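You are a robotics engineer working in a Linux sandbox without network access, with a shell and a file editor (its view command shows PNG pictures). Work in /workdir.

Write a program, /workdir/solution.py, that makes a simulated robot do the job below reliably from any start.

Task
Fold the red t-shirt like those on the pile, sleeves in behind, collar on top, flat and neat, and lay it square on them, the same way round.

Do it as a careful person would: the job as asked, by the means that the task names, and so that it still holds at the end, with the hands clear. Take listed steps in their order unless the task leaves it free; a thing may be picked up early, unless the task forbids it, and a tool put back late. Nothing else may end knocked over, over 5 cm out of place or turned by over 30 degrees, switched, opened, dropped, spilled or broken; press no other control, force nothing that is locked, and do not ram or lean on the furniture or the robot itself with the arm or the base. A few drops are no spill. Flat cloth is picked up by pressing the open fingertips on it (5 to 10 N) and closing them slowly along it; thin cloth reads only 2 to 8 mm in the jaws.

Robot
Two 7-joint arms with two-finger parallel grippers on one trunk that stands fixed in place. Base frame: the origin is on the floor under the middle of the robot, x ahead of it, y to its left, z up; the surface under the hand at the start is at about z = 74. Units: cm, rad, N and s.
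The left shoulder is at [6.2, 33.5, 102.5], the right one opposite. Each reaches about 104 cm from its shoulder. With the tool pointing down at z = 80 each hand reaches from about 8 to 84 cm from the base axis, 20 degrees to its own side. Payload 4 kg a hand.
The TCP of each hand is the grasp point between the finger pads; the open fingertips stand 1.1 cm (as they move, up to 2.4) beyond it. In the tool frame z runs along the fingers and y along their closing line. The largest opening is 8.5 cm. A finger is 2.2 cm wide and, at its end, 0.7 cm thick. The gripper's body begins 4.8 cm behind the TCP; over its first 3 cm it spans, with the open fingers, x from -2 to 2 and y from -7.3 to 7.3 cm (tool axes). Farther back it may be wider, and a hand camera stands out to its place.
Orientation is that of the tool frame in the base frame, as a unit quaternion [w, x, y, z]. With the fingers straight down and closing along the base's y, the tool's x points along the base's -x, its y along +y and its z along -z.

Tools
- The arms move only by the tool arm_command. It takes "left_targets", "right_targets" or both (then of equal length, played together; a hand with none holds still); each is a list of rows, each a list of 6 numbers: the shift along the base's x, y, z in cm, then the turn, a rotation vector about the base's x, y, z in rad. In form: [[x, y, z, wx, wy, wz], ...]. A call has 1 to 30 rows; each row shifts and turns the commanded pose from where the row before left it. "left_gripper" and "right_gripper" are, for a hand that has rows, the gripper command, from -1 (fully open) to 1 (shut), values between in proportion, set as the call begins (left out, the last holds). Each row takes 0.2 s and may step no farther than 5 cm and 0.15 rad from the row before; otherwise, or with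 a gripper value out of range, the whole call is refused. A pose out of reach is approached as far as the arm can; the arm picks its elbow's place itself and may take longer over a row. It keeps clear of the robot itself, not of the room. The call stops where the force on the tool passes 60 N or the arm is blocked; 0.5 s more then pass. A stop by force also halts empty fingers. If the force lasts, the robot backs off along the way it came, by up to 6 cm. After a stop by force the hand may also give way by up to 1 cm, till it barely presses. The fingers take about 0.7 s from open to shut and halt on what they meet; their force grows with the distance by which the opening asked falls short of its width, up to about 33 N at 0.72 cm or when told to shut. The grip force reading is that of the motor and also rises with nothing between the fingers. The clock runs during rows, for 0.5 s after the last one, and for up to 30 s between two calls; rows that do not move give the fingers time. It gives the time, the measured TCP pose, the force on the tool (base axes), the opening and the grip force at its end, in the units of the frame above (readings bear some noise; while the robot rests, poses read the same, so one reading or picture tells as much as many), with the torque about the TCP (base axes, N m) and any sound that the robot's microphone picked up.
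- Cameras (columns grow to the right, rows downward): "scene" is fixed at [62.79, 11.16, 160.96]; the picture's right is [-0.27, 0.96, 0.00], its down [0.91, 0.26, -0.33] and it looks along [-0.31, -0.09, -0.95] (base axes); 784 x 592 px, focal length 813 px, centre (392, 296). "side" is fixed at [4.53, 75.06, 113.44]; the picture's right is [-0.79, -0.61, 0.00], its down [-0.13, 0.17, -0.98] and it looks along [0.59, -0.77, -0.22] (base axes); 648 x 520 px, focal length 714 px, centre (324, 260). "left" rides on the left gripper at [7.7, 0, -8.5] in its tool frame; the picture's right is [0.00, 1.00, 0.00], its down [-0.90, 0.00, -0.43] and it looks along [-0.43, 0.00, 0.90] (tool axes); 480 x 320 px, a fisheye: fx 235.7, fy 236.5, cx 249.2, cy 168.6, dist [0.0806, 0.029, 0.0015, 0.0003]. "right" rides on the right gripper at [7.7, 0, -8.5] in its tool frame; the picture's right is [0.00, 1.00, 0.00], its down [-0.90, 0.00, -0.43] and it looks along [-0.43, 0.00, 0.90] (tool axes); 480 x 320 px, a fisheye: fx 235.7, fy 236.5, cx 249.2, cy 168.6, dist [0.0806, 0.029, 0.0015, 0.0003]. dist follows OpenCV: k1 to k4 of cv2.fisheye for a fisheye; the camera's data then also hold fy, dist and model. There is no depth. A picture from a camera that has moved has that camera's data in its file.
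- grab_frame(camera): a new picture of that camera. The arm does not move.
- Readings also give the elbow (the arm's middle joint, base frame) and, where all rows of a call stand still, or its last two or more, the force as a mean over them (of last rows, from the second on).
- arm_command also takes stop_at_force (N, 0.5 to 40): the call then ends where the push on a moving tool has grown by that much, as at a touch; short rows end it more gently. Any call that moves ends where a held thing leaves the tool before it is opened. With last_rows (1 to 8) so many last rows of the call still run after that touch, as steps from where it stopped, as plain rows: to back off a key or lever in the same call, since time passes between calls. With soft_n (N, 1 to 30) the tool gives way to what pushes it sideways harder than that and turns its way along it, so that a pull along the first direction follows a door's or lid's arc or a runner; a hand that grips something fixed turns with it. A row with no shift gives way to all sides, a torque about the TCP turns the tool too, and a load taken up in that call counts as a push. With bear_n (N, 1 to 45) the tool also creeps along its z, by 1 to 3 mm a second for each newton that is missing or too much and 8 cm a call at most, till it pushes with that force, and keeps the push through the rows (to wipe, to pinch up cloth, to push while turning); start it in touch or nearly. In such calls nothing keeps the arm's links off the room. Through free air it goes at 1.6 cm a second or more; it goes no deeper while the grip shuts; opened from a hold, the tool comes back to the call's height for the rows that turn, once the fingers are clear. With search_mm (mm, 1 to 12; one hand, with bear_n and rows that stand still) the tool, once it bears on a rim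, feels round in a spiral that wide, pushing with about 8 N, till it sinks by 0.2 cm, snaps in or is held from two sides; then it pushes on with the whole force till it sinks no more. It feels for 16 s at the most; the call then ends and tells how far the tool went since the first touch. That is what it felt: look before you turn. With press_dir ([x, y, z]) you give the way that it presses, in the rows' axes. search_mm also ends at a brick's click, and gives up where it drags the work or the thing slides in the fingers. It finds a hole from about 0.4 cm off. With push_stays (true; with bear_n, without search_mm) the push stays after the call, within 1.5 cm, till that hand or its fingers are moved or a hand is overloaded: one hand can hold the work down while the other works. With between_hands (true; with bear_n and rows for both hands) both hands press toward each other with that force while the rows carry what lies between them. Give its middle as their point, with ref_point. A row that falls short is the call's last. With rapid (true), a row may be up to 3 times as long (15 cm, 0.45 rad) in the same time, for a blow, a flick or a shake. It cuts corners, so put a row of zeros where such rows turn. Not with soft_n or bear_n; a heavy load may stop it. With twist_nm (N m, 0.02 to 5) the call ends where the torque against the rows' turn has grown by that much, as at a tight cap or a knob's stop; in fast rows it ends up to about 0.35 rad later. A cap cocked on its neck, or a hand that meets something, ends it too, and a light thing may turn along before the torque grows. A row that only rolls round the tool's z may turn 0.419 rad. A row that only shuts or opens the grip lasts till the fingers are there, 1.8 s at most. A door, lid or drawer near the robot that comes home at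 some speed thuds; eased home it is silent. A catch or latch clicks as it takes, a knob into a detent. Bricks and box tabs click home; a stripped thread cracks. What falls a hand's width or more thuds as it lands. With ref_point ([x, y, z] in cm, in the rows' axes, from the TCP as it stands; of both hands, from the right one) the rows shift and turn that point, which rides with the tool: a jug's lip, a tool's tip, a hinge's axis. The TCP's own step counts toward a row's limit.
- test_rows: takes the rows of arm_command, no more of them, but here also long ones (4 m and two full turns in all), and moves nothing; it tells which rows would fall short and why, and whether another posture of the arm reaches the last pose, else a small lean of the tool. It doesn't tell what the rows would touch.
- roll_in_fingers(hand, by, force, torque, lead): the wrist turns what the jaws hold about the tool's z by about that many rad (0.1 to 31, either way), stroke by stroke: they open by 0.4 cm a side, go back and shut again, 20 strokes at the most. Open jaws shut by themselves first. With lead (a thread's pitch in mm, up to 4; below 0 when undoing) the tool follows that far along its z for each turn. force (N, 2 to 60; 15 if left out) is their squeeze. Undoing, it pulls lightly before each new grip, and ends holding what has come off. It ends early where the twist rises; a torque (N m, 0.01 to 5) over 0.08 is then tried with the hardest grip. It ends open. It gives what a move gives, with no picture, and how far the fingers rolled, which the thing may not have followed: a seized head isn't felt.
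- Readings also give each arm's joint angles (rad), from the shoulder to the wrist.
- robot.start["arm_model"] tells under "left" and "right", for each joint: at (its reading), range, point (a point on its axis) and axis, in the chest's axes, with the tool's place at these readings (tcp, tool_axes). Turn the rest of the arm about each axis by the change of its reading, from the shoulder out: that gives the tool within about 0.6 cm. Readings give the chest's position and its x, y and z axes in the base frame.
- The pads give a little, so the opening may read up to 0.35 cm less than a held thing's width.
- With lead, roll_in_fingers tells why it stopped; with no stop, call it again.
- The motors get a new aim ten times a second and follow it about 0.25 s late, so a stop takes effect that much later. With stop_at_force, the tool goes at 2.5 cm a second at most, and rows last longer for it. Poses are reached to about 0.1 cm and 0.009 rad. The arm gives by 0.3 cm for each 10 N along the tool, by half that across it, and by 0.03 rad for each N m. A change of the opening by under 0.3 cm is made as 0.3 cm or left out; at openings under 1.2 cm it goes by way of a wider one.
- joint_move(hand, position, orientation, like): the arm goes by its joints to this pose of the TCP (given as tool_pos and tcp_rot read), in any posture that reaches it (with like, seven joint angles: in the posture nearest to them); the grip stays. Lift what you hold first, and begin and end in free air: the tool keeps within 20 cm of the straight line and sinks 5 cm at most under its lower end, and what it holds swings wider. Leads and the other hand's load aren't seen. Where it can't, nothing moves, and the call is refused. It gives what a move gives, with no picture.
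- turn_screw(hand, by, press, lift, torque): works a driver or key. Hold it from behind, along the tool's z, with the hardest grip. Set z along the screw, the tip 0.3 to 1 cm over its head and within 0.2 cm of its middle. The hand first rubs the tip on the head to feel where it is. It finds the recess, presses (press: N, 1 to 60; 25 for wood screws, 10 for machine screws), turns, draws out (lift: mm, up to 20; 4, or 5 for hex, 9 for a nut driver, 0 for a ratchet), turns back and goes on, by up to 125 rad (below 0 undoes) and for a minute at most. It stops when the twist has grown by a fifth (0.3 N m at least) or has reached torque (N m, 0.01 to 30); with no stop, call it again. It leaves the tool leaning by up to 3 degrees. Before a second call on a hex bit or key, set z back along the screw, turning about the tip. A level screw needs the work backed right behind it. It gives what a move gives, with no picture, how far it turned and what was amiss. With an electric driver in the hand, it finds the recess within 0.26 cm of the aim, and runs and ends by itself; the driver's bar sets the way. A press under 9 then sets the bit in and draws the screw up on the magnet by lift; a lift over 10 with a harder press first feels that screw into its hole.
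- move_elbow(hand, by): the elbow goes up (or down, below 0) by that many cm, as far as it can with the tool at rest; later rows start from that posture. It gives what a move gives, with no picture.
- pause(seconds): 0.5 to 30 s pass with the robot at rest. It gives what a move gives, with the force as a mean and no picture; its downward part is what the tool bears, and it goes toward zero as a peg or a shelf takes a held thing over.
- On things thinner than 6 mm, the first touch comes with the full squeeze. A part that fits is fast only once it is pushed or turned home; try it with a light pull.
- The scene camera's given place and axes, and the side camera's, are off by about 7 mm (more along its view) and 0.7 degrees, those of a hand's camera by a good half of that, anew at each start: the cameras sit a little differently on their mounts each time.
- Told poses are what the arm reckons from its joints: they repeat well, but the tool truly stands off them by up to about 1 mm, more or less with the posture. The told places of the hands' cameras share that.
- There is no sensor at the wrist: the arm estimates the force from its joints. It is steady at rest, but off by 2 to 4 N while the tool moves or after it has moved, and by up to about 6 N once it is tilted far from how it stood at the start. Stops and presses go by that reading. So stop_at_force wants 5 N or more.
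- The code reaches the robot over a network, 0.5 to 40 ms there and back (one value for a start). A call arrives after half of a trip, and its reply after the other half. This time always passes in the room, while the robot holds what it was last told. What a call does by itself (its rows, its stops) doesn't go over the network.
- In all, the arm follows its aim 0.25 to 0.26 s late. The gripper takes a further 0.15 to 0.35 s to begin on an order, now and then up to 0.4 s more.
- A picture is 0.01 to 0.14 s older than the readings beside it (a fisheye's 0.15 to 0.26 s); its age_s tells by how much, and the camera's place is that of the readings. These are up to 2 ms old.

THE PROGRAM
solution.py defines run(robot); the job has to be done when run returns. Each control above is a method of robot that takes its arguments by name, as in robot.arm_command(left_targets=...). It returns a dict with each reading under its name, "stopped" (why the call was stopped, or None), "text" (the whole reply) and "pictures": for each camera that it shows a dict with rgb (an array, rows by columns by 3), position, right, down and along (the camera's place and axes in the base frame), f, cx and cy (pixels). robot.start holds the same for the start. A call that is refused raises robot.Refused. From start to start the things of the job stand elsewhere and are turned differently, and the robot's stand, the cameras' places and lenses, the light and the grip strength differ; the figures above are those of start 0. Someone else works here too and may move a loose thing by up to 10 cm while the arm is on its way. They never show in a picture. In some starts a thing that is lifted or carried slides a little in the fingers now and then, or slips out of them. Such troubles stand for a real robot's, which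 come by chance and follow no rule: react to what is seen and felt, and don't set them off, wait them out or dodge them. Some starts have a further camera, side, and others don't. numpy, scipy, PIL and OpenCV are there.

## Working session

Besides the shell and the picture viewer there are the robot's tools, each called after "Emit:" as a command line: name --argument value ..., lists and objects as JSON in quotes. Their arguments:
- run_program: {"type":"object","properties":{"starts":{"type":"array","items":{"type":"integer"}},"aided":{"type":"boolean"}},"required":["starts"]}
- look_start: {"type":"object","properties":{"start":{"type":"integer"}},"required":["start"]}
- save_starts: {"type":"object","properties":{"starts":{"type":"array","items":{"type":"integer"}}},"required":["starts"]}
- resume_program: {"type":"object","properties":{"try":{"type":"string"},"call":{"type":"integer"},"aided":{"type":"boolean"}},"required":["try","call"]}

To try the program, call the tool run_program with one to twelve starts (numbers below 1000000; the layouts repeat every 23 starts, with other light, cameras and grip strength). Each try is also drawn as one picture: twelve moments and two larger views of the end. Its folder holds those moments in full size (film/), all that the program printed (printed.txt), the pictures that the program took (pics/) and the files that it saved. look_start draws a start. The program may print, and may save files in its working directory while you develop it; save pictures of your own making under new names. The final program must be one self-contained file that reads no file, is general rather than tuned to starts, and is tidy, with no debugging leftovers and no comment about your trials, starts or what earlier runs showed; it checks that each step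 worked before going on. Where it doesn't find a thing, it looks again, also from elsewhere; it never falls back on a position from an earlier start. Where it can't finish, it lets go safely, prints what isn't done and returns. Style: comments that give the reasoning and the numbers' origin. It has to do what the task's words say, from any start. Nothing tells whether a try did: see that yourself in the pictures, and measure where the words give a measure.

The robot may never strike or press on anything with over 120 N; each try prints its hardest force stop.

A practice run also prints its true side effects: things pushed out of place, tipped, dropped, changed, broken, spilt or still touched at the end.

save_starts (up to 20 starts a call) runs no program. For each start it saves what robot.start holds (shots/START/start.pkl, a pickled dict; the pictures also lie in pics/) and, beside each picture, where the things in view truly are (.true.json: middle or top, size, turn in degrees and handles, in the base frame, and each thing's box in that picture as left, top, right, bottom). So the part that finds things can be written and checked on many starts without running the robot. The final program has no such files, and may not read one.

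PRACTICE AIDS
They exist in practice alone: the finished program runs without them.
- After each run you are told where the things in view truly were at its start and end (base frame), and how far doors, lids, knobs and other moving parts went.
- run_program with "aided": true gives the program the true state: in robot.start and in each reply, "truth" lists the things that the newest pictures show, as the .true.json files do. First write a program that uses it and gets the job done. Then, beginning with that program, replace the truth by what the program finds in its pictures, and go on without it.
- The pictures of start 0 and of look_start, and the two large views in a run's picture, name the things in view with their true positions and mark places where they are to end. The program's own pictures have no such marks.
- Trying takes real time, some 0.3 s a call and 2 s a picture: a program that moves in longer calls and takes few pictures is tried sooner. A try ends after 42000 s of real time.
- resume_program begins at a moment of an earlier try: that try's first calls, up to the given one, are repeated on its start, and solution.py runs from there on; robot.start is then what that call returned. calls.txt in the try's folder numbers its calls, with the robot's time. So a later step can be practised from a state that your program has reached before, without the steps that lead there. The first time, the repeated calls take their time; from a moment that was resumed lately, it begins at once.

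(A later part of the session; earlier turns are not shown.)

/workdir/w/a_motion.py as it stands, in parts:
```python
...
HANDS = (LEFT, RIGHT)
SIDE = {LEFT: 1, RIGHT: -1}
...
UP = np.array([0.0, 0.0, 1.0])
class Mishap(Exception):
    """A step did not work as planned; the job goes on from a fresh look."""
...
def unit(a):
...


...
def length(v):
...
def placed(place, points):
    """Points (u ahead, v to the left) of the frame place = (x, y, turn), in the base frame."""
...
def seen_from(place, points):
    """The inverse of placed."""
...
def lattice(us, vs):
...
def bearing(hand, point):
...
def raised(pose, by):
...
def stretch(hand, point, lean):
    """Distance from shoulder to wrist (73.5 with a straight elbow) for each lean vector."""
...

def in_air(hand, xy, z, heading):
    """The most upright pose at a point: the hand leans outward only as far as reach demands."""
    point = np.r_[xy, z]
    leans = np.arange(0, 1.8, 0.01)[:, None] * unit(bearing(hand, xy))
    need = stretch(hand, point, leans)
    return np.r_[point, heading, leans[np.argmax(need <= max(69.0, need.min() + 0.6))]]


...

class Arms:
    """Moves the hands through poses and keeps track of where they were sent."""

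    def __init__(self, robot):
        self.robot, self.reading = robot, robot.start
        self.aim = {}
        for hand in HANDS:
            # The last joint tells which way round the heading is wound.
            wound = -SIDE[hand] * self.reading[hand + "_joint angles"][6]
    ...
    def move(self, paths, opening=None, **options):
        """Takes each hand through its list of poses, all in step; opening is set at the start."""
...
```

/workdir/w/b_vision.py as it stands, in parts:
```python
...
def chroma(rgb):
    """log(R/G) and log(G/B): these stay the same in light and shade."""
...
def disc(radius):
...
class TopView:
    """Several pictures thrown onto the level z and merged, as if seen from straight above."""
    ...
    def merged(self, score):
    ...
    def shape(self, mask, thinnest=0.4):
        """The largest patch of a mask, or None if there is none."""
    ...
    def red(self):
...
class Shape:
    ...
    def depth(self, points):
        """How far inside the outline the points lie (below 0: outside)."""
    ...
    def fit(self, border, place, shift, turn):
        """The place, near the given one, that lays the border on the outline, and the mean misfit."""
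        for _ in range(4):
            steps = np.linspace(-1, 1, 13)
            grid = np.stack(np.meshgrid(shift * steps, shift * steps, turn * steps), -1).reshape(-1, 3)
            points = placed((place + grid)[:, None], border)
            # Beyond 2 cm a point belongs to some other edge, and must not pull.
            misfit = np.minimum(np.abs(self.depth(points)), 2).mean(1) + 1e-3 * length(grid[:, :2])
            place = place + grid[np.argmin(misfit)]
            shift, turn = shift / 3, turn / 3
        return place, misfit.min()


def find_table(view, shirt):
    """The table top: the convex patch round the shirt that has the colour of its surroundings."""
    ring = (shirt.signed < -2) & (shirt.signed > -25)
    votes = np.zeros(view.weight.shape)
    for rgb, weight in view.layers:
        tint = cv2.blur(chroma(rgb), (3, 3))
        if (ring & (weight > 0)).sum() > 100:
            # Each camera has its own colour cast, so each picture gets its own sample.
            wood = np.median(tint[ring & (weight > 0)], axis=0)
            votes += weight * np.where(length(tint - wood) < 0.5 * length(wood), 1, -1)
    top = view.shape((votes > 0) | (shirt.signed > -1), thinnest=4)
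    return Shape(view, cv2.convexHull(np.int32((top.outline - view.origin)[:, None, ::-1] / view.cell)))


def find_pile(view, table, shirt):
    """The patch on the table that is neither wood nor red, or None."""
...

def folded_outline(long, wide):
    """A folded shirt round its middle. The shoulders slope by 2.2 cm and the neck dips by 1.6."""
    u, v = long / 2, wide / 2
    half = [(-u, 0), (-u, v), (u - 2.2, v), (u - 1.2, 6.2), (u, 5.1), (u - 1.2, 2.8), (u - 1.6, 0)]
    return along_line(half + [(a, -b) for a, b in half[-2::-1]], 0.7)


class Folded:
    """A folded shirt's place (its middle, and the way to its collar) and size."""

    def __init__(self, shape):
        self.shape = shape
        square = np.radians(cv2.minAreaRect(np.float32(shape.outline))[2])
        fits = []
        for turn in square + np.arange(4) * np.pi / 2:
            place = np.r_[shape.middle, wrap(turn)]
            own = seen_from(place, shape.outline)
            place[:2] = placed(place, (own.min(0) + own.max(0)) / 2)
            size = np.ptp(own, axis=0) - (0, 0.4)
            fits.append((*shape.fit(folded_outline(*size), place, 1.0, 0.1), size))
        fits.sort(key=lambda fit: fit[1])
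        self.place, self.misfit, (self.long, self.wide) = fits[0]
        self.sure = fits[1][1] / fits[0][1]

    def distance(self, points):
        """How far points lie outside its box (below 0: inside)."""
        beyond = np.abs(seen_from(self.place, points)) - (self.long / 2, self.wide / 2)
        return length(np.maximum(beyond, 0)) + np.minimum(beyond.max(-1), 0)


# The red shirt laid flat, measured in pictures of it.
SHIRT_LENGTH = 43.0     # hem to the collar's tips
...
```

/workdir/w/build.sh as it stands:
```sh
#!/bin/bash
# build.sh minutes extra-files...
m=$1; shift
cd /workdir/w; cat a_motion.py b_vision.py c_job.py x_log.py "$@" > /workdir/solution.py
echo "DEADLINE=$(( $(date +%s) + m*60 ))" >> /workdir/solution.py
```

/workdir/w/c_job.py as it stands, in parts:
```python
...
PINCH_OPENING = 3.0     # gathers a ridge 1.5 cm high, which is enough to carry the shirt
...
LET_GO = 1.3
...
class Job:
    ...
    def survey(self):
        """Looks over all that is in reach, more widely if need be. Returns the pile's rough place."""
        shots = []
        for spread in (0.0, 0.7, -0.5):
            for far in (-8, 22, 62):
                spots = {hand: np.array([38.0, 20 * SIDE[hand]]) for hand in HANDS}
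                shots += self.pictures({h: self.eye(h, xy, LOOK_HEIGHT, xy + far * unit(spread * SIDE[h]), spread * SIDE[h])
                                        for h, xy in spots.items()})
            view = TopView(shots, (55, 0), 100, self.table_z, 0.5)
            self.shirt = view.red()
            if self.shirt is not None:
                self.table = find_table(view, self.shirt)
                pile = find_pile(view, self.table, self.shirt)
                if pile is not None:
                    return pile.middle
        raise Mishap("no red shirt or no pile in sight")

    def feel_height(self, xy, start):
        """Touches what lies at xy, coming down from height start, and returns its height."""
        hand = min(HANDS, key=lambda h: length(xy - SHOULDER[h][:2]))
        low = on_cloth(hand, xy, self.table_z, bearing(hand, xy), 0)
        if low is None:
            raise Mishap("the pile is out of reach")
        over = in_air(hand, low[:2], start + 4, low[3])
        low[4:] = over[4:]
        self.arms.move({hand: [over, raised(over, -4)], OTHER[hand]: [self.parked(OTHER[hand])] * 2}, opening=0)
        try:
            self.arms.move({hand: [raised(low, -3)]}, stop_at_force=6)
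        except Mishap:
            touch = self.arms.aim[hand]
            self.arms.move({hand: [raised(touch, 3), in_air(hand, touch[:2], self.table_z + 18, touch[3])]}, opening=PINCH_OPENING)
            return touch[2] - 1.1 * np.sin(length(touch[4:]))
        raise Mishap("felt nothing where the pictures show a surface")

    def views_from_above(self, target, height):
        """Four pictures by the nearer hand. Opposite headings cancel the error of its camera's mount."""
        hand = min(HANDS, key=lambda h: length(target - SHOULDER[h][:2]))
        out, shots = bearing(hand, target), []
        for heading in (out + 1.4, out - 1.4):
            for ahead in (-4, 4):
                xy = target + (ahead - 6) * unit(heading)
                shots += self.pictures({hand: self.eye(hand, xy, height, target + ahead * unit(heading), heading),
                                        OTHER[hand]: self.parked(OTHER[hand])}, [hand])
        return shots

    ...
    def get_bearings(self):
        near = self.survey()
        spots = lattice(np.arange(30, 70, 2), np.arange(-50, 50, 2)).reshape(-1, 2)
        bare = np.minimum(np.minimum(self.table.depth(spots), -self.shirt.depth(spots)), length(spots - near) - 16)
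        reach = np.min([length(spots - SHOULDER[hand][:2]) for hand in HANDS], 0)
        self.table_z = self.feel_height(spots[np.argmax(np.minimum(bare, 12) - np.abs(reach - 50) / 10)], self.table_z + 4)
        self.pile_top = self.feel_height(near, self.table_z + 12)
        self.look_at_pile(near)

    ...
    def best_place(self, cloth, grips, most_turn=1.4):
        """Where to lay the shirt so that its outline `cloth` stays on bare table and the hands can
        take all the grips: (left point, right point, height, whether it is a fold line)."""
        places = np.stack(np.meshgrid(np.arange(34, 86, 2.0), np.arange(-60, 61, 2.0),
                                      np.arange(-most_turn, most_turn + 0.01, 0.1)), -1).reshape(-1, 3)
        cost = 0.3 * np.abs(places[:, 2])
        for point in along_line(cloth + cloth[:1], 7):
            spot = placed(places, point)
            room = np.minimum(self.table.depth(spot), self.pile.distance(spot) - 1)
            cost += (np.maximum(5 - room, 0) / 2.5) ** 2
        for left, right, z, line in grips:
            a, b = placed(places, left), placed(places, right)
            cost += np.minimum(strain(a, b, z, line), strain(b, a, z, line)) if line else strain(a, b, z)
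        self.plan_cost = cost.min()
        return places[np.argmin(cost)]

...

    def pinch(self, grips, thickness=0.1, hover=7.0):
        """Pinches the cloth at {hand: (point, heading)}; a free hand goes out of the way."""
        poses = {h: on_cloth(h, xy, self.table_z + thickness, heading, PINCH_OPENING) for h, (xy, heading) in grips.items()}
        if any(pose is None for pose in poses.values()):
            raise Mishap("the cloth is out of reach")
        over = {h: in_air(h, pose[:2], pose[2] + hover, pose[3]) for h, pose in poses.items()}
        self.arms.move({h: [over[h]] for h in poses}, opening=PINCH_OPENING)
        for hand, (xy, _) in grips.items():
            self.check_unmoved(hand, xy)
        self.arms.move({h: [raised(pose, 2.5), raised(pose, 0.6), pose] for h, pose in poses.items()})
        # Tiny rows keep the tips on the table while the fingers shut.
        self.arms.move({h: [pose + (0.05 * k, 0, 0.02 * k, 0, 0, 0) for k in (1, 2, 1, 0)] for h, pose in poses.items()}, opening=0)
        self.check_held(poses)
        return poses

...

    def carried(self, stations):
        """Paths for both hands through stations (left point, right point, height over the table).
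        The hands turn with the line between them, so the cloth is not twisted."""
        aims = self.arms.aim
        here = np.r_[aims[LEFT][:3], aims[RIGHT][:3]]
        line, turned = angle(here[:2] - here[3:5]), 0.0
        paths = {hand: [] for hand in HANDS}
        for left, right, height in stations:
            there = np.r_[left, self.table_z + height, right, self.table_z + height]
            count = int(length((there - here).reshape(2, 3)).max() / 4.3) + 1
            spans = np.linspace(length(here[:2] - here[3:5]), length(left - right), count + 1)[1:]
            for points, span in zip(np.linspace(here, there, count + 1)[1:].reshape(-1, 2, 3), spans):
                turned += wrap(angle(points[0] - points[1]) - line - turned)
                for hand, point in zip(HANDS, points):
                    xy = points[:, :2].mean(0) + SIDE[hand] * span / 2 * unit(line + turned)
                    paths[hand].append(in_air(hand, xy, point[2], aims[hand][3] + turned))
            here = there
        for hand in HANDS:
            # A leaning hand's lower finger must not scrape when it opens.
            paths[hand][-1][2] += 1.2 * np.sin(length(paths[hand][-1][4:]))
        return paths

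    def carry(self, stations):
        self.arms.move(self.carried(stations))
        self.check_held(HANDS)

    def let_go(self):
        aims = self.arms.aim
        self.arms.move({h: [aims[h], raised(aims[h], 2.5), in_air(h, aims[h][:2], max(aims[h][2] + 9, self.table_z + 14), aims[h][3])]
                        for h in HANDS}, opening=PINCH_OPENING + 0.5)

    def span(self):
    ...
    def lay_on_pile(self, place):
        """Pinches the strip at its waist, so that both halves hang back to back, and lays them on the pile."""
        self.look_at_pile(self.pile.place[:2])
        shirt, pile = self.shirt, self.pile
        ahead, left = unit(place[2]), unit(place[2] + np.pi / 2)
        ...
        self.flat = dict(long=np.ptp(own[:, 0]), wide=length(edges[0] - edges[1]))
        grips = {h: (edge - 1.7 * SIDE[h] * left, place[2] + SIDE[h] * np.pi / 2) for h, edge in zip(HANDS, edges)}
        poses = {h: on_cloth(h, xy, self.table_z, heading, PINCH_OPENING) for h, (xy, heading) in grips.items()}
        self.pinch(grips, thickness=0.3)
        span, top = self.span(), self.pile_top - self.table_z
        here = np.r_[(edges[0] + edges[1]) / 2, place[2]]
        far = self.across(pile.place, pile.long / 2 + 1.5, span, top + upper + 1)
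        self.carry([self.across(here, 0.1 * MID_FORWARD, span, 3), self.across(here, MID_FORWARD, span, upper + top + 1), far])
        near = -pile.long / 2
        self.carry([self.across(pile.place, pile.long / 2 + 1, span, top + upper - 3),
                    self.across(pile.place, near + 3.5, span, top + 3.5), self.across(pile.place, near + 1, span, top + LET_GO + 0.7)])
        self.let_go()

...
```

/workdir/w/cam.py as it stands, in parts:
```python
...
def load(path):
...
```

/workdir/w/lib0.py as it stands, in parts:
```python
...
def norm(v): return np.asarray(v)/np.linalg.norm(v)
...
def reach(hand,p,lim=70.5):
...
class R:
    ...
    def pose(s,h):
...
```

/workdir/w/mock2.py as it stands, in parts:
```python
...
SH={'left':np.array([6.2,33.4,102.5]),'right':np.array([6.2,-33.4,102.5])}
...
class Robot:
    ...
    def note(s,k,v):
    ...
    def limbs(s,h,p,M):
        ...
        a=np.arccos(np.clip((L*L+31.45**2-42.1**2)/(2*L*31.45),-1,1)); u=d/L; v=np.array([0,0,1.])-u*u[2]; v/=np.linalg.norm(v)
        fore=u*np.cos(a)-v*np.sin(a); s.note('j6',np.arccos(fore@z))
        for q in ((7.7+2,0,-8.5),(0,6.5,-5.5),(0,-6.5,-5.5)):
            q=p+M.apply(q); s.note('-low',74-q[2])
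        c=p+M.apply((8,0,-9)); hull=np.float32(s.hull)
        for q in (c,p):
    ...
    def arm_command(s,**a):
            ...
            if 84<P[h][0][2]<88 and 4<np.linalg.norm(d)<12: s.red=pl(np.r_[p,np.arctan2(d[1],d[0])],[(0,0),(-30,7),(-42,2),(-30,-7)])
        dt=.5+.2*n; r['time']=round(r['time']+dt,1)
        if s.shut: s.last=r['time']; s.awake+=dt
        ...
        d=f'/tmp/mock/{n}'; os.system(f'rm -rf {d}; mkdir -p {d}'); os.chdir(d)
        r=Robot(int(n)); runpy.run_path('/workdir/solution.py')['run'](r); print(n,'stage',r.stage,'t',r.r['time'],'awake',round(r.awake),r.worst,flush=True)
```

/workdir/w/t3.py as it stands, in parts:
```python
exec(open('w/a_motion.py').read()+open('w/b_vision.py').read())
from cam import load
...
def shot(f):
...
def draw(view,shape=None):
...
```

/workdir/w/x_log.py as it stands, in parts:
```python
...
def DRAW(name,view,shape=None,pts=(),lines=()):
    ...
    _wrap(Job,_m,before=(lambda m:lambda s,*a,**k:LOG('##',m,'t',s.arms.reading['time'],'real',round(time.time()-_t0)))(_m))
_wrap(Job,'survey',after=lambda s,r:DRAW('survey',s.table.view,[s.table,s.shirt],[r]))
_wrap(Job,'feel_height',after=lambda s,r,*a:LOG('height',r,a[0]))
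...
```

```bash
cd /workdir; python3 - <<'E'
s=open('w/b_vision.py').read()
a=s.index('def find_table('); b=s.index('def folded_outline')
s=s[:a]+'''class Box:
    """A rectangle on the table: its place (middle and direction) and size."""

    def __init__(self, place, long, wide):
        self.place, self.long, self.wide = place, long, wide

    def distance(self, points):
        """How far points lie outside it (below 0: inside)."""
        beyond = np.abs(seen_from(self.place, points)) - (self.long / 2, self.wide / 2)
        return length(np.maximum(beyond, 0)) + np.minimum(beyond.max(-1), 0)


def find_table_and_pile(view, shirt):
    """The table top as a Box, and the patch on it that is neither wood nor red (or None)."""
    tint = np.dstack([view.merged(lambda rgb: chroma(rgb)[..., k]) for k in (0, 1)])
    wood = np.median(tint[(length(view.xy - shirt.middle) < 35) & (view.weight > 0)], axis=0)
    warmth = tint @ wood / (wood @ wood)
    light = view.merged(lambda rgb: np.log(rgb.sum(-1) + 30.0))
    dyed = (length(tint - warmth[..., None].clip(0, 1) * wood) > 0.3) & (view.weight > 0)
    plain = (view.weight > 0) & (cv2.dilate(np.uint8(dyed), disc(3 / view.cell)) == 0)
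    # Going out from the shirt in each direction, the table ends at the first long straight line
    # across which colour and brightness jump: by 0.4 or more, where planks and shadows give 0.25.
    out, across, turns = np.arange(4, 120, 0.5), np.arange(-30, 30.1, 2), np.radians(np.arange(360))
    edges = []
    for turn in turns:
        points = placed(np.r_[shirt.middle, turn], lattice(out, across))
        warm, bright, known = (view.at(image, points) for image in (warmth, light, plain))
        jump = (warm[:-4] - warm[4:] + np.abs(bright[:-4] - bright[4:])) * (known[:-4] & known[4:])
        line = np.percentile(jump, 40, axis=1)
        first = np.argmax(line >= min(0.35, 0.9 * line.max()))
        at = first + np.argmax(line[first:first + 5])
        edges.append((out[at + 2], np.minimum(jump[at], 1).mean()) if line[at] > 0.15 else (out[-1], 0))
    edges = np.array(edges).reshape(4, 90, 2)
    best = np.argmax(edges[..., 1].sum(0))
    ahead, left, behind, right = edges[:, best, 0]
    middle = placed(np.r_[shirt.middle, turns[best]], ((ahead - behind) / 2, (left - right) / 2))
    table = Box(np.r_[middle, turns[best]], ahead + behind, left + right)
    other = (length(tint - wood) > 0.3) & (view.weight > 0) & (table.distance(view.xy) < -2) & (shirt.signed < -1)
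    return table, view.shape(other & dyed, thinnest=4) or view.shape(other, thinnest=6)


'''+s[b:]
s=s.replace('class Folded:\n    """A folded shirt\'s place (its middle, and the way to its collar) and size."""','class Folded(Box):\n    """The box of a folded shirt, directed toward its collar."""')
a=s.index('    def distance(self, points):\n        """How far points lie outside its box'); b=s.index('# The red shirt laid flat')
s=s[:a].rstrip()+'\n\n\n'+s[b:]
open('w/b_vision.py','w').write(s)
E
cat > w/t5.py <<'E'
from t3 import *
import pickle,json
ims=[]
for s in range(23):
    d=glob.glob(f'runs/00[89]_start{s}')[0]
    F=[f for f in sorted(glob.glob(d+'/pics/*.png')) if not '000_' in f][:6]
    v=TopView([shot(f) for f in F],(55,0),100,74,0.5); sh=v.red()
    t=time.time(); tb,pl=find_table_and_pile(v,sh); print(s,round(np.degrees(tb.place[2])),tb.long,tb.wide,pl.middle.round(),round(time.time()-t,2),end=' | ' if s%3!=2 else '\n')
    im,px=draw(v,pl)
    P=placed(tb.place,np.array([(1,1),(-1,1),(-1,-1),(1,-1)])*(tb.long/2,tb.wide/2))
    if s==19: D=dict(pile=np.array([68.7,-.6,np.radians(32)]),heap=sh.outline)
    else: D=pickle.load(open(d+'/scene.pkl','rb'))
    D['hull']=P; pickle.dump(D,open(f'w/scenes/{s}.pkl','wb'))
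    cv2.polylines(im,[np.array([px(p) for p in P])],True,(255,0,0),2)
    im=im[70:300].copy(); cv2.putText(im,str(s),(5,25),0,0.8,(255,255,0),2); ims.append(cv2.resize(im,(256,147),interpolation=cv2.INTER_AREA))
ims+=[0*ims[0]]*2
cv2.imwrite('w/s.png',np.vstack([np.hstack(ims[i*5:i*5+5]) for i in range(5)]))
E
python3 w/t5.py; python3 w/sheet.py w/s2.png 6 250 250 runs/008_start{0,5,7,8,11}/d02_pile.png runs/009_start18/d02_pile.png runs/008_start{0,5,7,8,11}/d04_tip.png runs/009_start18/d04_tip.png; python3 -c "
import cv2,numpy as np
a=cv2.imread('w/s.png'); b=cv2.imread('w/s2.png'); a=np.pad(a,((0,0),(0,b.shape[1]-a.shape[1]),(0,0))); cv2.imwrite('w/s.png',np.vstack([a,b]))"
```

```text
0 0 71.5 134.5 [ 59. -20.] 0.39 | 1 0 72.0 137.0 [68. -9.] 0.39 | 2 0 72.5 136.5 [ 69. -52.] 0.47
3 0 72.0 135.0 [ 47. -31.] 0.38 | 4 0 73.0 137.5 [ 59. -23.] 0.39 | 5 0 72.5 134.0 [ 53. -26.] 0.38
6 0 72.0 136.5 [ 49. -32.] 0.38 | 7 89 137.0 71.5 [ 62. -39.] 0.38 | 8 89 136.0 71.5 [ 46. -31.] 0.42
9 0 72.5 134.5 [ 54. -35.] 0.36 | 10 0 73.0 134.5 [ 54. -49.] 0.53 | 11 0 71.5 134.0 [ 61. -35.] 0.54
12 0 71.5 178.0 [ 57. -55.] 0.54 | 13 46 183.0 73.0 [ 49. -64.] 0.54 | 14 0 71.5 136.5 [ 66. -16.] 0.54
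15 0 71.0 136.5 [ 43. -26.] 0.54 | 16 0 72.5 182.5 [ 56. -60.] 0.54 | 17 0 70.5 134.5 [ 52. -30.] 0.55
18 0 72.5 133.5 [ 60. -38.] 0.55 | 19 0 71.0 199.5 [70. -1.] 0.54 | 20 0 72.0 136.5 [ 60. -36.] 0.55
21 0 72.5 136.5 [ 45. -40.] 0.54 | 22 0 72.0 135.0 [ 78. -33.] 0.54 | 
```

View /workdir/w/s.png

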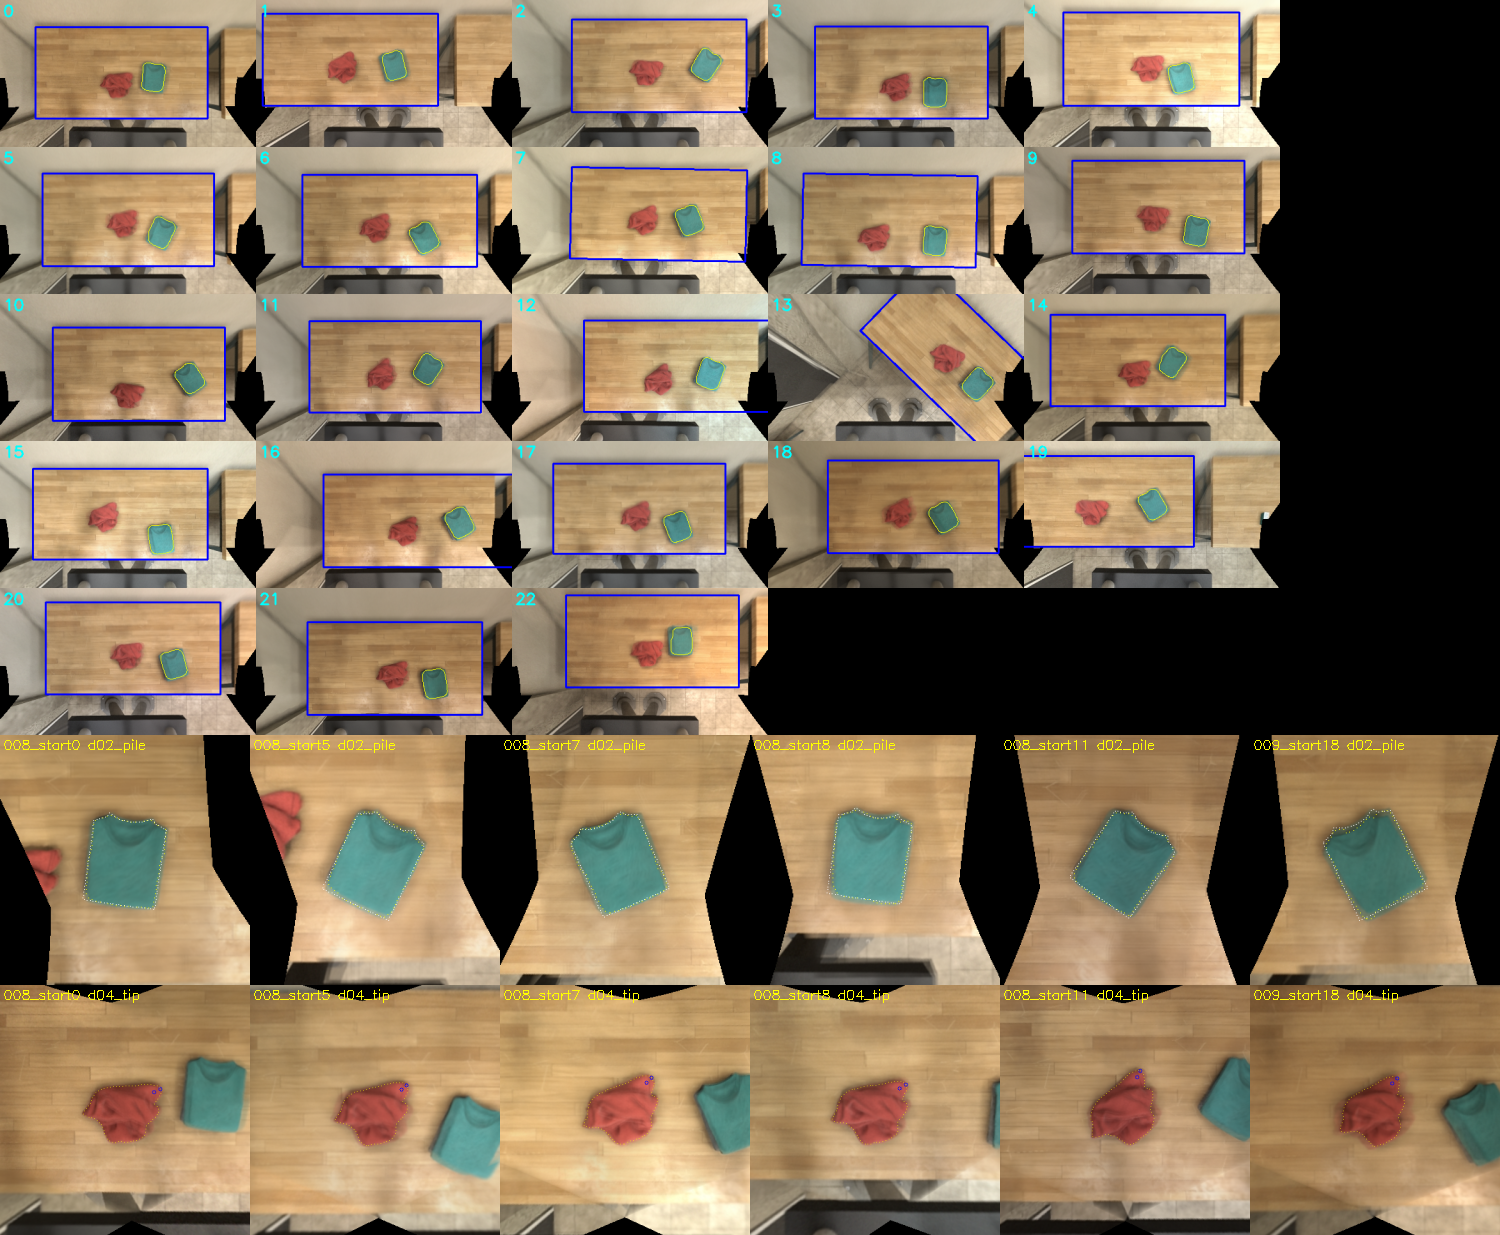

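```bash
cd /workdir; python3 - <<'E'
s=open('w/c_job.py').read()
s=s.replace('''                self.table = find_table(view, self.shirt)
                pile = find_pile(view, self.table, self.shirt)
''','''                self.table, pile = find_table_and_pile(view, self.shirt)
''')
s=s.replace("self.table.depth(spots)","-self.table.distance(spots)").replace("self.table.depth(spot)","-self.table.distance(spot)")
a=s.index("        try:\n            self.arms.move({hand: [raised(low, -3)]}"); b=s.index("    def views_from_above")
s=s[:a]+'''        for _ in range(4):
            try:
                self.arms.move({hand: [raised(low, -2)]}, stop_at_force=7)
                break
            except Mishap:
                # The force reading is noisy. A true touch pushes back with 13 N when pressed 4 mm more.
                touch = self.arms.aim[hand]
                self.arms.move({hand: [raised(touch, -0.4)]})
                if self.arms.reading[hand + "_force"][2] > 7:
                    self.arms.move({hand: [raised(touch, 3), in_air(hand, touch[:2], self.table_z + 18, touch[3])]},
                                   opening=PINCH_OPENING)
                    return touch[2] - 1.1 * np.sin(length(touch[4:]))
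        raise Mishap("felt nothing where the pictures show a surface")

'''+s[b:]
open('w/c_job.py','w').write(s)
s=open('w/x_log.py').read()
s=s.replace("DRAW('survey',s.table.view,[s.table,s.shirt],[r])","DRAW('survey',s.shirt.view,[s.shirt],[r])")
open('w/x_log.py','w').write(s)
s=open('w/mock2.py').read()
s=s.replace("        dt=.5+.2*n;","        for h in SH: r[h+'_force']=[0,0,33*max(0,(78.2 if np.linalg.norm(P[h][0][:2]-s.pile[:2])<9 else 74)+2.4-P[h][0][2])]\n        dt=.5+.2*n;")
open('w/mock2.py','w').write(s)
E
grep -h "F\[" runs/008_start5/log.txt | grep stopped | sed 's/.*tool got//' ; w/build.sh 30; python3 w/mock2.py 3; cut -c1-170 /tmp/mock/3/log.txt | grep -v "^  t=" | sed 's/TRUTH.*//'
```

```text
 L [55.95, 38.0, 76.29] F[0.7, -0.2, 1.0] w=0.0 g=27.0
 R [52.57, -26.26, 80.16] F[1.0, 0.1, 5.1] w=0.0 g=28.2
3 stage 5 t 142.0 awake 56 {'stretch': (70.84, 4, 120.5), '-near': (-29.21, 0, 8.5), 'j6': (1.84, 0, 0.0), '-low': (-7.5, 0, 11.9), '-gap': (-8.76, 4, 120.5), 'outside': (-9.88, 1, 65.4)}
## survey t 0.0 real 0
height 74.0 [56, 38]
height 78.2 [47.42, -31.26]
pile [47.74, -30.5, -0.0] 21.67 17.32 misfit 0.17 sure 1.71
shirt area 310.68 
hem None doubt 1.7
place [58.0, 18.0, -0.2] cost 0.06
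## draw_out t 32.9 real 3
pinch left [58.0, -8.18] 2.1 
   unmoved 0.0
pinch right [42.86, 2.1] 1.23 
   unmoved 0.0
## lay_by_corners t 49.8 real 3
## let_go t 55.2 real 3
shirt area 944.04 
hem [[50.32, 34.59], [44.48, 5.8]] doubt 0.1
## lay_by_hem t 60.3 real 3
place [62.0, 10.0, 0.8] cost 5.75
pinch left [51.65, 32.59] 1.37 right [46.55, 7.01] 1.37 
   unmoved 0.0
   unmoved 0.0
## let_go t 74.0 real 4
shirt area 1377.68 
   = misfit 0.1 front 3.93 neck_off [1.9, -0.0] widths [30.9, 30.7, 30.6, 30.8, 30.8, 30.7, 30.7, 30.6, 30.7] long 44.9
   flat True hem [46.88, -5.62] neck [76.75, 25.32] 
## fold_under t 83.2 real 5
pinch left [67.63, 28.7] 0.8 right [41.65, 1.79] 0.8 
   unmoved 0.0
   unmoved 0.0
## let_go t 90.6 real 5
shirt area 1063.32 
## fold_under t 95.7 real 5
pinch left [80.37, 16.03] 0.8 right [54.32, -10.66] 0.8 
   unmoved 0.0
   unmoved 0.0
## let_go t 104.1 real 5
shirt area 747.48 
   = misfit 0.11
## lay_on_pile t 109.2 real 6
pile [47.8, -30.6, -0.0] 21.58 17.2 misfit 0.23 sure 1.49
pinch left [56.08, 14.4] 2.37 right [66.62, 4.15] -0.77 
   unmoved 0.0
   unmoved 0.0
## let_go t 129.1 real 7
   = long 42.81 wide 18.1
## look_at_result t 130.4 real 7
   = lo [-10.78, -8.97] hi [10.97, 8.9] pile [10.79, 8.6] area 375.32
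{"red": {"name": "red t-shirt", "own_corners": [[0, 0, 0], [0, 0, 0], [0, 0, 0], [0, 0, 0]], "neck": [0, 0, 0], "lies_open": 0, "top_z": 0}}
END real 7
```

```bash
cd /workdir; python3 - <<'E'
s=open('w/a_motion.py').read()
a=s.index('def in_air('); b=s.index('class Arms:')
s=s[:a]+'''def in_air(hand, xy, z, heading, lean=(0.0, 0.0)):
    """The pose at a point with the given lean, and as much more, outward, as reach demands."""
    point = np.r_[xy, z]
    leans = lean + np.arange(0, 1.8, 0.01)[:, None] * unit(bearing(hand, xy))
    need = stretch(hand, point, leans)
    return np.r_[point, heading, leans[np.argmax(need <= max(69.0, need.min() + 0.6))]]


def facing_out(hand, xy, heading):
    """Of the two headings along a line, the one that points away from the shoulder."""
    out = bearing(hand, xy)
    return out + (heading - out + np.pi / 2) % np.pi - np.pi / 2


def on_cloth(hand, xy, z, heading, opening, least=0.0):
    """The pose that sets both open fingertips down at height z, or None if out of reach.

    Both tips touch only if the hand leans square to its closing line, so at a far point the
    heading gives way toward the arm's own bearing. `least` is a lean that is wanted anyway.
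    """
    outward = facing_out(hand, xy, heading)
    short = np.interp(opening, [0, 2, 4, 6], [0, 0.05, 0.23, 0.55])    # open fingers are shorter
    for share, most in ((0, 0.5), (0.25, 0.5), (0.5, 0.5), (0.75, 0.6), (1, 1.0)):
        yielded = share * (bearing(hand, xy) - outward)
        ahead = unit((heading if least else outward) + yielded)
        for tilt in np.arange(least, most, 0.02):
            # A leaning finger, 2.2 cm wide, stands on its rear corner.
            point = np.r_[xy + 0.5 * min(1, 4 * tilt) * ahead, z + 1.1 * np.sin(tilt) - short]
            if max(stretch(hand, point + dz * UP, tilt * ahead) for dz in (0, 3)) < 71:
                return np.r_[point, heading + yielded, tilt * ahead]
    return None


'''+s[b:]
open('w/a_motion.py','w').write(s)
s=open('w/c_job.py').read()
a=s.index('    def pinch('); b=s.index('        for hand, (xy, _) in grips.items():')
s=s[:a]+'''    def pinch(self, grips, thickness=0.1, hover=7.0, lean=None):
        """Pinches the cloth at {hand: (point, direction of the ridge)}."""
        poses = {}
        for hand, (xy, heading) in grips.items():
            if lean is None:
                heading = facing_out(hand, xy, heading)
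            poses[hand] = on_cloth(hand, xy, self.table_z + thickness, heading, PINCH_OPENING, lean[hand] if lean else 0)
            if poses[hand] is None:
                raise Mishap("the cloth is out of reach")
        self.arms.move({h: [in_air(h, pose[:2], pose[2] + hover, pose[3], pose[4:])] for h, pose in poses.items()},
                       opening=PINCH_OPENING)
'''+s[b:]
s=s.replace('''    def carried(self, stations):''','''    def carried(self, stations, lean=None):''')
s=s.replace('''paths[hand].append(in_air(hand, xy, point[2], aims[hand][3] + turned))''','''heading = aims[hand][3] + turned
                    paths[hand].append(in_air(hand, xy, point[2], heading, (lean[hand] if lean else 0) * unit(heading)))''')
s=s.replace('''    def carry(self, stations):
        self.arms.move(self.carried(stations))''','''    def carry(self, stations, lean=None):
        self.arms.move(self.carried(stations, lean))''')
s=s.replace('''        self.arms.move({h: [aims[h], raised(aims[h], 2.5), in_air(h, aims[h][:2], max(aims[h][2] + 9, self.table_z + 14), aims[h][3])]
                        for h in HANDS}, opening=PINCH_OPENING + 0.5)''','''        self.arms.move({h: [aims[h]] + [in_air(h, aims[h][:2], aims[h][2] + up, aims[h][3], aims[h][4:]) for up in (3, 12)]
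                        for h in HANDS}, opening=PINCH_OPENING + 0.5)''')
a=s.index('        grips = {h: (edge - 1.7'); b=s.index('        span, top = self.span(), self.pile_top')
s=s[:a]+'''        grips, lean = {}, {}
        for hand, edge in zip(HANDS, edges):
            # The camera may face the other hand or away, whichever winds the wrist less here and at
            # the pile. Facing it, the hand has to lean so that the camera stands back.
            point, corner = edge - 1.7 * SIDE[hand] * left, placed(pile.place, (-pile.long / 2, 8 * SIDE[hand]))
            wound = [max(abs(place[2] + turn - bearing(hand, point)), abs(pile.place[2] + turn - bearing(hand, corner)))
                     for turn in (SIDE[hand] * np.pi / 2, -SIDE[hand] * np.pi / 2)]
            facing = wound[1] < wound[0]
            grips[hand] = (point, place[2] + (-1 if facing else 1) * SIDE[hand] * np.pi / 2)
            lean[hand] = 0.42 * facing
        self.pinch(grips, thickness=0.3, lean=lean)
'''+s[b:]
s=s.replace("upper + top + 1), far])","upper + top + 1), far], lean)").replace("top + LET_GO + 0.7)])","top + LET_GO + 0.7)], lean)")
open('w/c_job.py','w').write(s)
s=open('w/mock2.py').read()
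s=s.replace("fore=u*np.cos(a)-v*np.sin(a); s.note('j6',np.arccos(fore@z))","""fore=u*np.cos(a)-v*np.sin(a); s.note('j6',np.arccos(fore@z))
        ax=np.cross(fore,z); x0=np.cross(z,ax); x=M.as_matrix()[:,0]
        if s.r['time']>8 and np.linalg.norm(ax)>.3: s.note('j7',abs(np.arctan2(np.cross(x0,x)@z,x0@x)))""")
s=s.replace("print(n,'stage',r.stage,'t',r.r['time'],'awake',round(r.awake),r.worst,flush=True)","print(n,'st',r.stage,'aw',round(r.awake),*[f'{k}={v[0]}@{v[1]}' for k,v in r.worst.items()],*[l[6:].strip().replace(' ','') for l in open('log.txt') if l.startswith('place')],flush=True)")
open('w/mock2.py','w').write(s)
E
w/build.sh 30; (python3 w/mock2.py $(seq 0 11) > /tmp/m1.txt 2>&1 &  python3 w/mock2.py $(seq 12 22) > /tmp/m2.txt 2>&1; wait); cat /tmp/m1.txt /tmp/m2.txt | cut -c1-230
```

```text
starting again: the cloth is out of reach
starting again: the hem did not come free
starting again: the shirt's far end is not in sight
^^^^
  File "/workdir/solution.py", line 1003, in main
    def main(robot): _run(robot)
                     ~~~~^^^^^^^
  File "/workdir/solution.py", line 927, in run
    job.attempt()
    ~~~~~~~~~~~^^
  File "/workdir/solution.py", line 905, in attempt
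    self.look_at_shirt(self.shirt.middle)
                       ^^^^^^^^^^^^^^^^^
AttributeError: 'NoneType' object has no attribute 'middle'

0 st 7 aw 96 stretch=72.79@1 -near=-29.21@0 j6=1.98@7 -low=-6.44@5 -gap=-19.21@5 j7=3.11@1 outside=-9.56@5 [56.0,24.0,-0.2]cost0.06 [60.0,18.0,0.9]cost8.92 [56.0,24.0,-0.2]cost0.06 [56.0,24.0,-0.2]cost0.06
starting again: the pile is not in full view
starting again: the shirt has been moved
starting again: the shirt has been moved
starting again: the shirt has been moved
starting again: the shirt has been moved
1 st 4 aw 89 stretch=70.82@2 -near=-29.42@0 j6=1.86@4 -low=-6.79@4 -gap=-15.58@1 j7=2.09@1 outside=-7.58@1 [66.0,-4.0,0.1]cost1.25 [66.0,-6.0,-0.8]cost10.84 [66.0,-4.0,0.1]cost1.25 [66.0,-4.0,0.1]cost1.25 [66.0,-4.0,0.1]cost1.25 [
2 st 5 aw 59 stretch=81.31@4 -near=-29.21@0 j6=1.84@0 -low=-7.5@0 -gap=-13.91@4 j7=3.04@4 outside=-14.08@0 [60.0,0.0,-0.0]cost0.04 [62.0,8.0,0.8]cost5.34
3 st 5 aw 56 stretch=70.83@4 -near=-29.21@0 j6=1.98@0 -low=-7.5@0 -gap=-12.91@4 j7=3.09@2 outside=-9.91@1 [56.0,24.0,-0.2]cost0.06 [62.0,10.0,0.8]cost5.75
4 st 5 aw 56 stretch=75.88@1 -near=-29.21@0 j6=1.84@0 -low=-7.5@0 -gap=-8.22@4 j7=3.05@1 outside=-16.73@1 [64.0,18.0,-0.1]cost1.29 [64.0,18.0,0.9]cost13.34
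starting again: the cloth is out of reach
starting again: the hem did not come free
starting again: the shirt's far end is not in sight
^^^^
  File "/workdir/solution.py", line 1003, in main
    def main(robot): _run(robot)
                     ~~~~^^^^^^^
  File "/workdir/solution.py", line 927, in run
    job.attempt()
    ~~~~~~~~~~~^^
  File "/workdir/solution.py", line 905, in attempt
    self.look_at_shirt(self.shirt.middle)
                       ^^^^^^^^^^^^^^^^^
AttributeError: 'NoneType' object has no attribute 'middle'

5 st 7 aw 96 stretch=72.78@1 -near=-29.21@0 j6=1.98@7 -low=-6.44@5 -gap=-19.17@6 j7=3.11@1 outside=-10.13@5 [56.0,24.0,-0.2]cost0.06 [60.0,18.0,0.9]cost7.08 [56.0,24.0,-0.2]cost0.06 [56.0,24.0,-0.2]cost0.06
6 st 5 aw 56 stretch=70.94@4 -near=-29.21@0 j6=1.98@0 -low=-7.5@0 -gap=-12.75@4 j7=3.09@2 outside=-8.85@1 [56.0,24.0,-0.2]cost0.06 [62.0,10.0,0.8]cost5.84
7 st 5 aw 56 stretch=70.86@3 -near=-29.21@0 j6=1.84@0 -low=-7.5@0 -gap=-13.4@4 j7=2.04@1 outside=-14.03@1 [60.0,6.0,-0.1]cost0.07 [62.0,8.0,0.8]cost5.34
8 st 5 aw 56 stretch=70.93@4 -near=-28.73@0 j6=1.98@0 -low=-7.5@0 -gap=-12.95@4 j7=3.09@2 outside=-8.99@1 [56.0,24.0,-0.2]cost0.06 [62.0,10.0,0.8]cost5.66
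9 st 5 aw 56 stretch=70.82@3 -near=-29.21@0 j6=1.84@0 -low=-7.5@0 -gap=-13.35@4 j7=2.08@2 outside=-17.95@1 [62.0,4.0,-0.0]cost0.16 [64.0,6.0,0.8]cost8.16
10 st 5 aw 57 stretch=70.82@3 -near=-29.21@0 j6=1.84@0 -low=-7.5@0 -gap=-13.56@4 j7=2.04@1 outside=-4.35@1 [60.0,0.0,-0.0]cost0.04 [62.0,8.0,0.8]cost5.34
starting again: the cloth is out of reach
starting again: the hem did not come free
starting again: the shirt's far end is not in sight
^^^^
  File "/workdir/solution.py", line 1003, in main
    def main(robot): _run(robot)
                     ~~~~^^^^^^^
  File "/workdir/solution.py", line 927, in run
    job.attempt()
    ~~~~~~~~~~~^^
  File "/workdir/solution.py", line 905, in attempt
    self.look_at_shirt(self.shirt.middle)
                       ^^^^^^^^^^^^^^^^^
AttributeError: 'NoneType' object has no attribute 'middle'

11 st 7 aw 97 stretch=70.79@6 -near=-29.21@0 j6=1.98@7 -low=-6.44@5 -gap=-19.17@5 j7=3.09@2 outside=-9.07@1 [56.0,24.0,-0.2]cost0.06 [62.0,10.0,0.8]cost5.82 [56.0,24.0,-0.2]cost0.06 [56.0,24.0,-0.2]cost0.06
12 st 5 aw 58 stretch=75.36@4 -near=-29.42@0 j6=1.84@0 -low=-7.5@0 -gap=-13.82@4 j7=2.82@4 outside=-5.88@1 [60.0,0.0,-0.0]cost0.04 [62.0,8.0,0.8]cost5.34
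starting again: the cloth is out of reach
starting again: the hem did not come free
starting again: the shirt's far end is not in sight
^^^^
  File "/workdir/solution.py", line 1003, in main
    def main(robot): _run(robot)
                     ~~~~^^^^^^^
  File "/workdir/solution.py", line 927, in run
    job.attempt()
    ~~~~~~~~~~~^^
  File "/workdir/solution.py", line 905, in attempt
    self.look_at_shirt(self.shirt.middle)
                       ^^^^^^^^^^^^^^^^^
AttributeError: 'NoneType' object has no attribute 'middle'

13 st 5 aw 79 stretch=87.94@1 -near=-29.42@0 j6=1.88@5 -low=-4.13@4 -gap=-20.4@1 j7=2.74@1 outside=3.02@2 [74.0,-30.0,0.6]cost11.18 [70.0,-30.0,-0.9]cost34.53 [74.0,-30.0,0.6]cost11.18 [74.0,-30.0,0.6]cost11.18
14 st 5 aw 56 stretch=70.73@2 -near=-28.73@0 j6=1.86@0 -low=-7.44@4 -gap=-0.38@5 j7=1.99@4 outside=-11.47@0 [60.0,26.0,-0.1]cost0.75 [62.0,-10.0,-0.8]cost6.71
15 st 5 aw 56 stretch=70.81@4 -near=-28.73@0 j6=1.98@0 -low=-7.5@0 -gap=-12.75@4 j7=3.09@2 outside=-8.54@1 [56.0,24.0,-0.2]cost0.06 [62.0,10.0,0.8]cost6.5
16 st 5 aw 57 stretch=70.86@3 -near=-29.42@0 j6=1.84@0 -low=-7.5@0 -gap=-13.75@4 j7=2.04@1 outside=-4.4@1 [60.0,0.0,-0.0]cost0.04 [62.0,8.0,0.8]cost5.34
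17 st 5 aw 56 stretch=72.79@1 -near=-29.21@0 j6=1.84@0 -low=-7.5@0 -gap=-10.81@4 j7=1.98@2 outside=-15.92@1 [60.0,12.0,-0.1]cost0.1 [60.0,18.0,0.9]cost7.31
18 st 5 aw 56 stretch=70.87@3 -near=-29.21@0 j6=1.84@0 -low=-7.5@0 -gap=-13.54@4 j7=2.04@1 outside=-13.93@0 [60.0,6.0,-0.1]cost0.07 [62.0,8.0,0.8]cost5.34
starting again: the cloth is out of reach
starting again: the hem did not come free
starting again: the shirt's far end is not in sight
^^^^
  File "/workdir/solution.py", line 1003, in main
    def main(robot): _run(robot)
                     ~~~~^^^^^^^
  File "/workdir/solution.py", line 927, in run
    job.attempt()
    ~~~~~~~~~~~^^
  File "/workdir/solution.py", line 905, in attempt
    self.look_at_shirt(self.shirt.middle)
                       ^^^^^^^^^^^^^^^^^
AttributeError: 'NoneType' object has no attribute 'middle'

19 st 5 aw 76 stretch=70.89@5 -near=-29.42@0 j6=1.86@4 -low=-6.88@5 outside=0.09@0 -gap=-15.63@1 j7=2.08@1 [68.0,0.0,-0.0]cost2.42 [66.0,0.0,0.7]cost10.3 [68.0,0.0,-0.0]cost2.38 [68.0,0.0,-0.0]cost2.38
20 st 5 aw 56 stretch=70.84@4 -near=-29.21@0 j6=1.84@0 -low=-7.5@0 -gap=-13.35@4 j7=2.08@2 outside=-17.36@1 [62.0,6.0,-0.0]cost0.23 [64.0,6.0,0.8]cost8.76
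21 st 5 aw 56 stretch=70.83@3 -near=-29.21@0 j6=1.84@0 -low=-7.5@0 -gap=-13.62@4 j7=2.03@2 outside=-3.88@1 [60.0,0.0,-0.0]cost0.05 [62.0,8.0,0.8]cost5.34
22 st 5 aw 57 stretch=74.6@1 -near=-29.21@0 j6=1.84@0 -low=-7.21@1 -gap=-9.8@4 j7=2.61@4 outside=-17.33@1 [68.0,8.0,-0.0]cost2.23 [68.0,10.0,0.9]cost14.63
```

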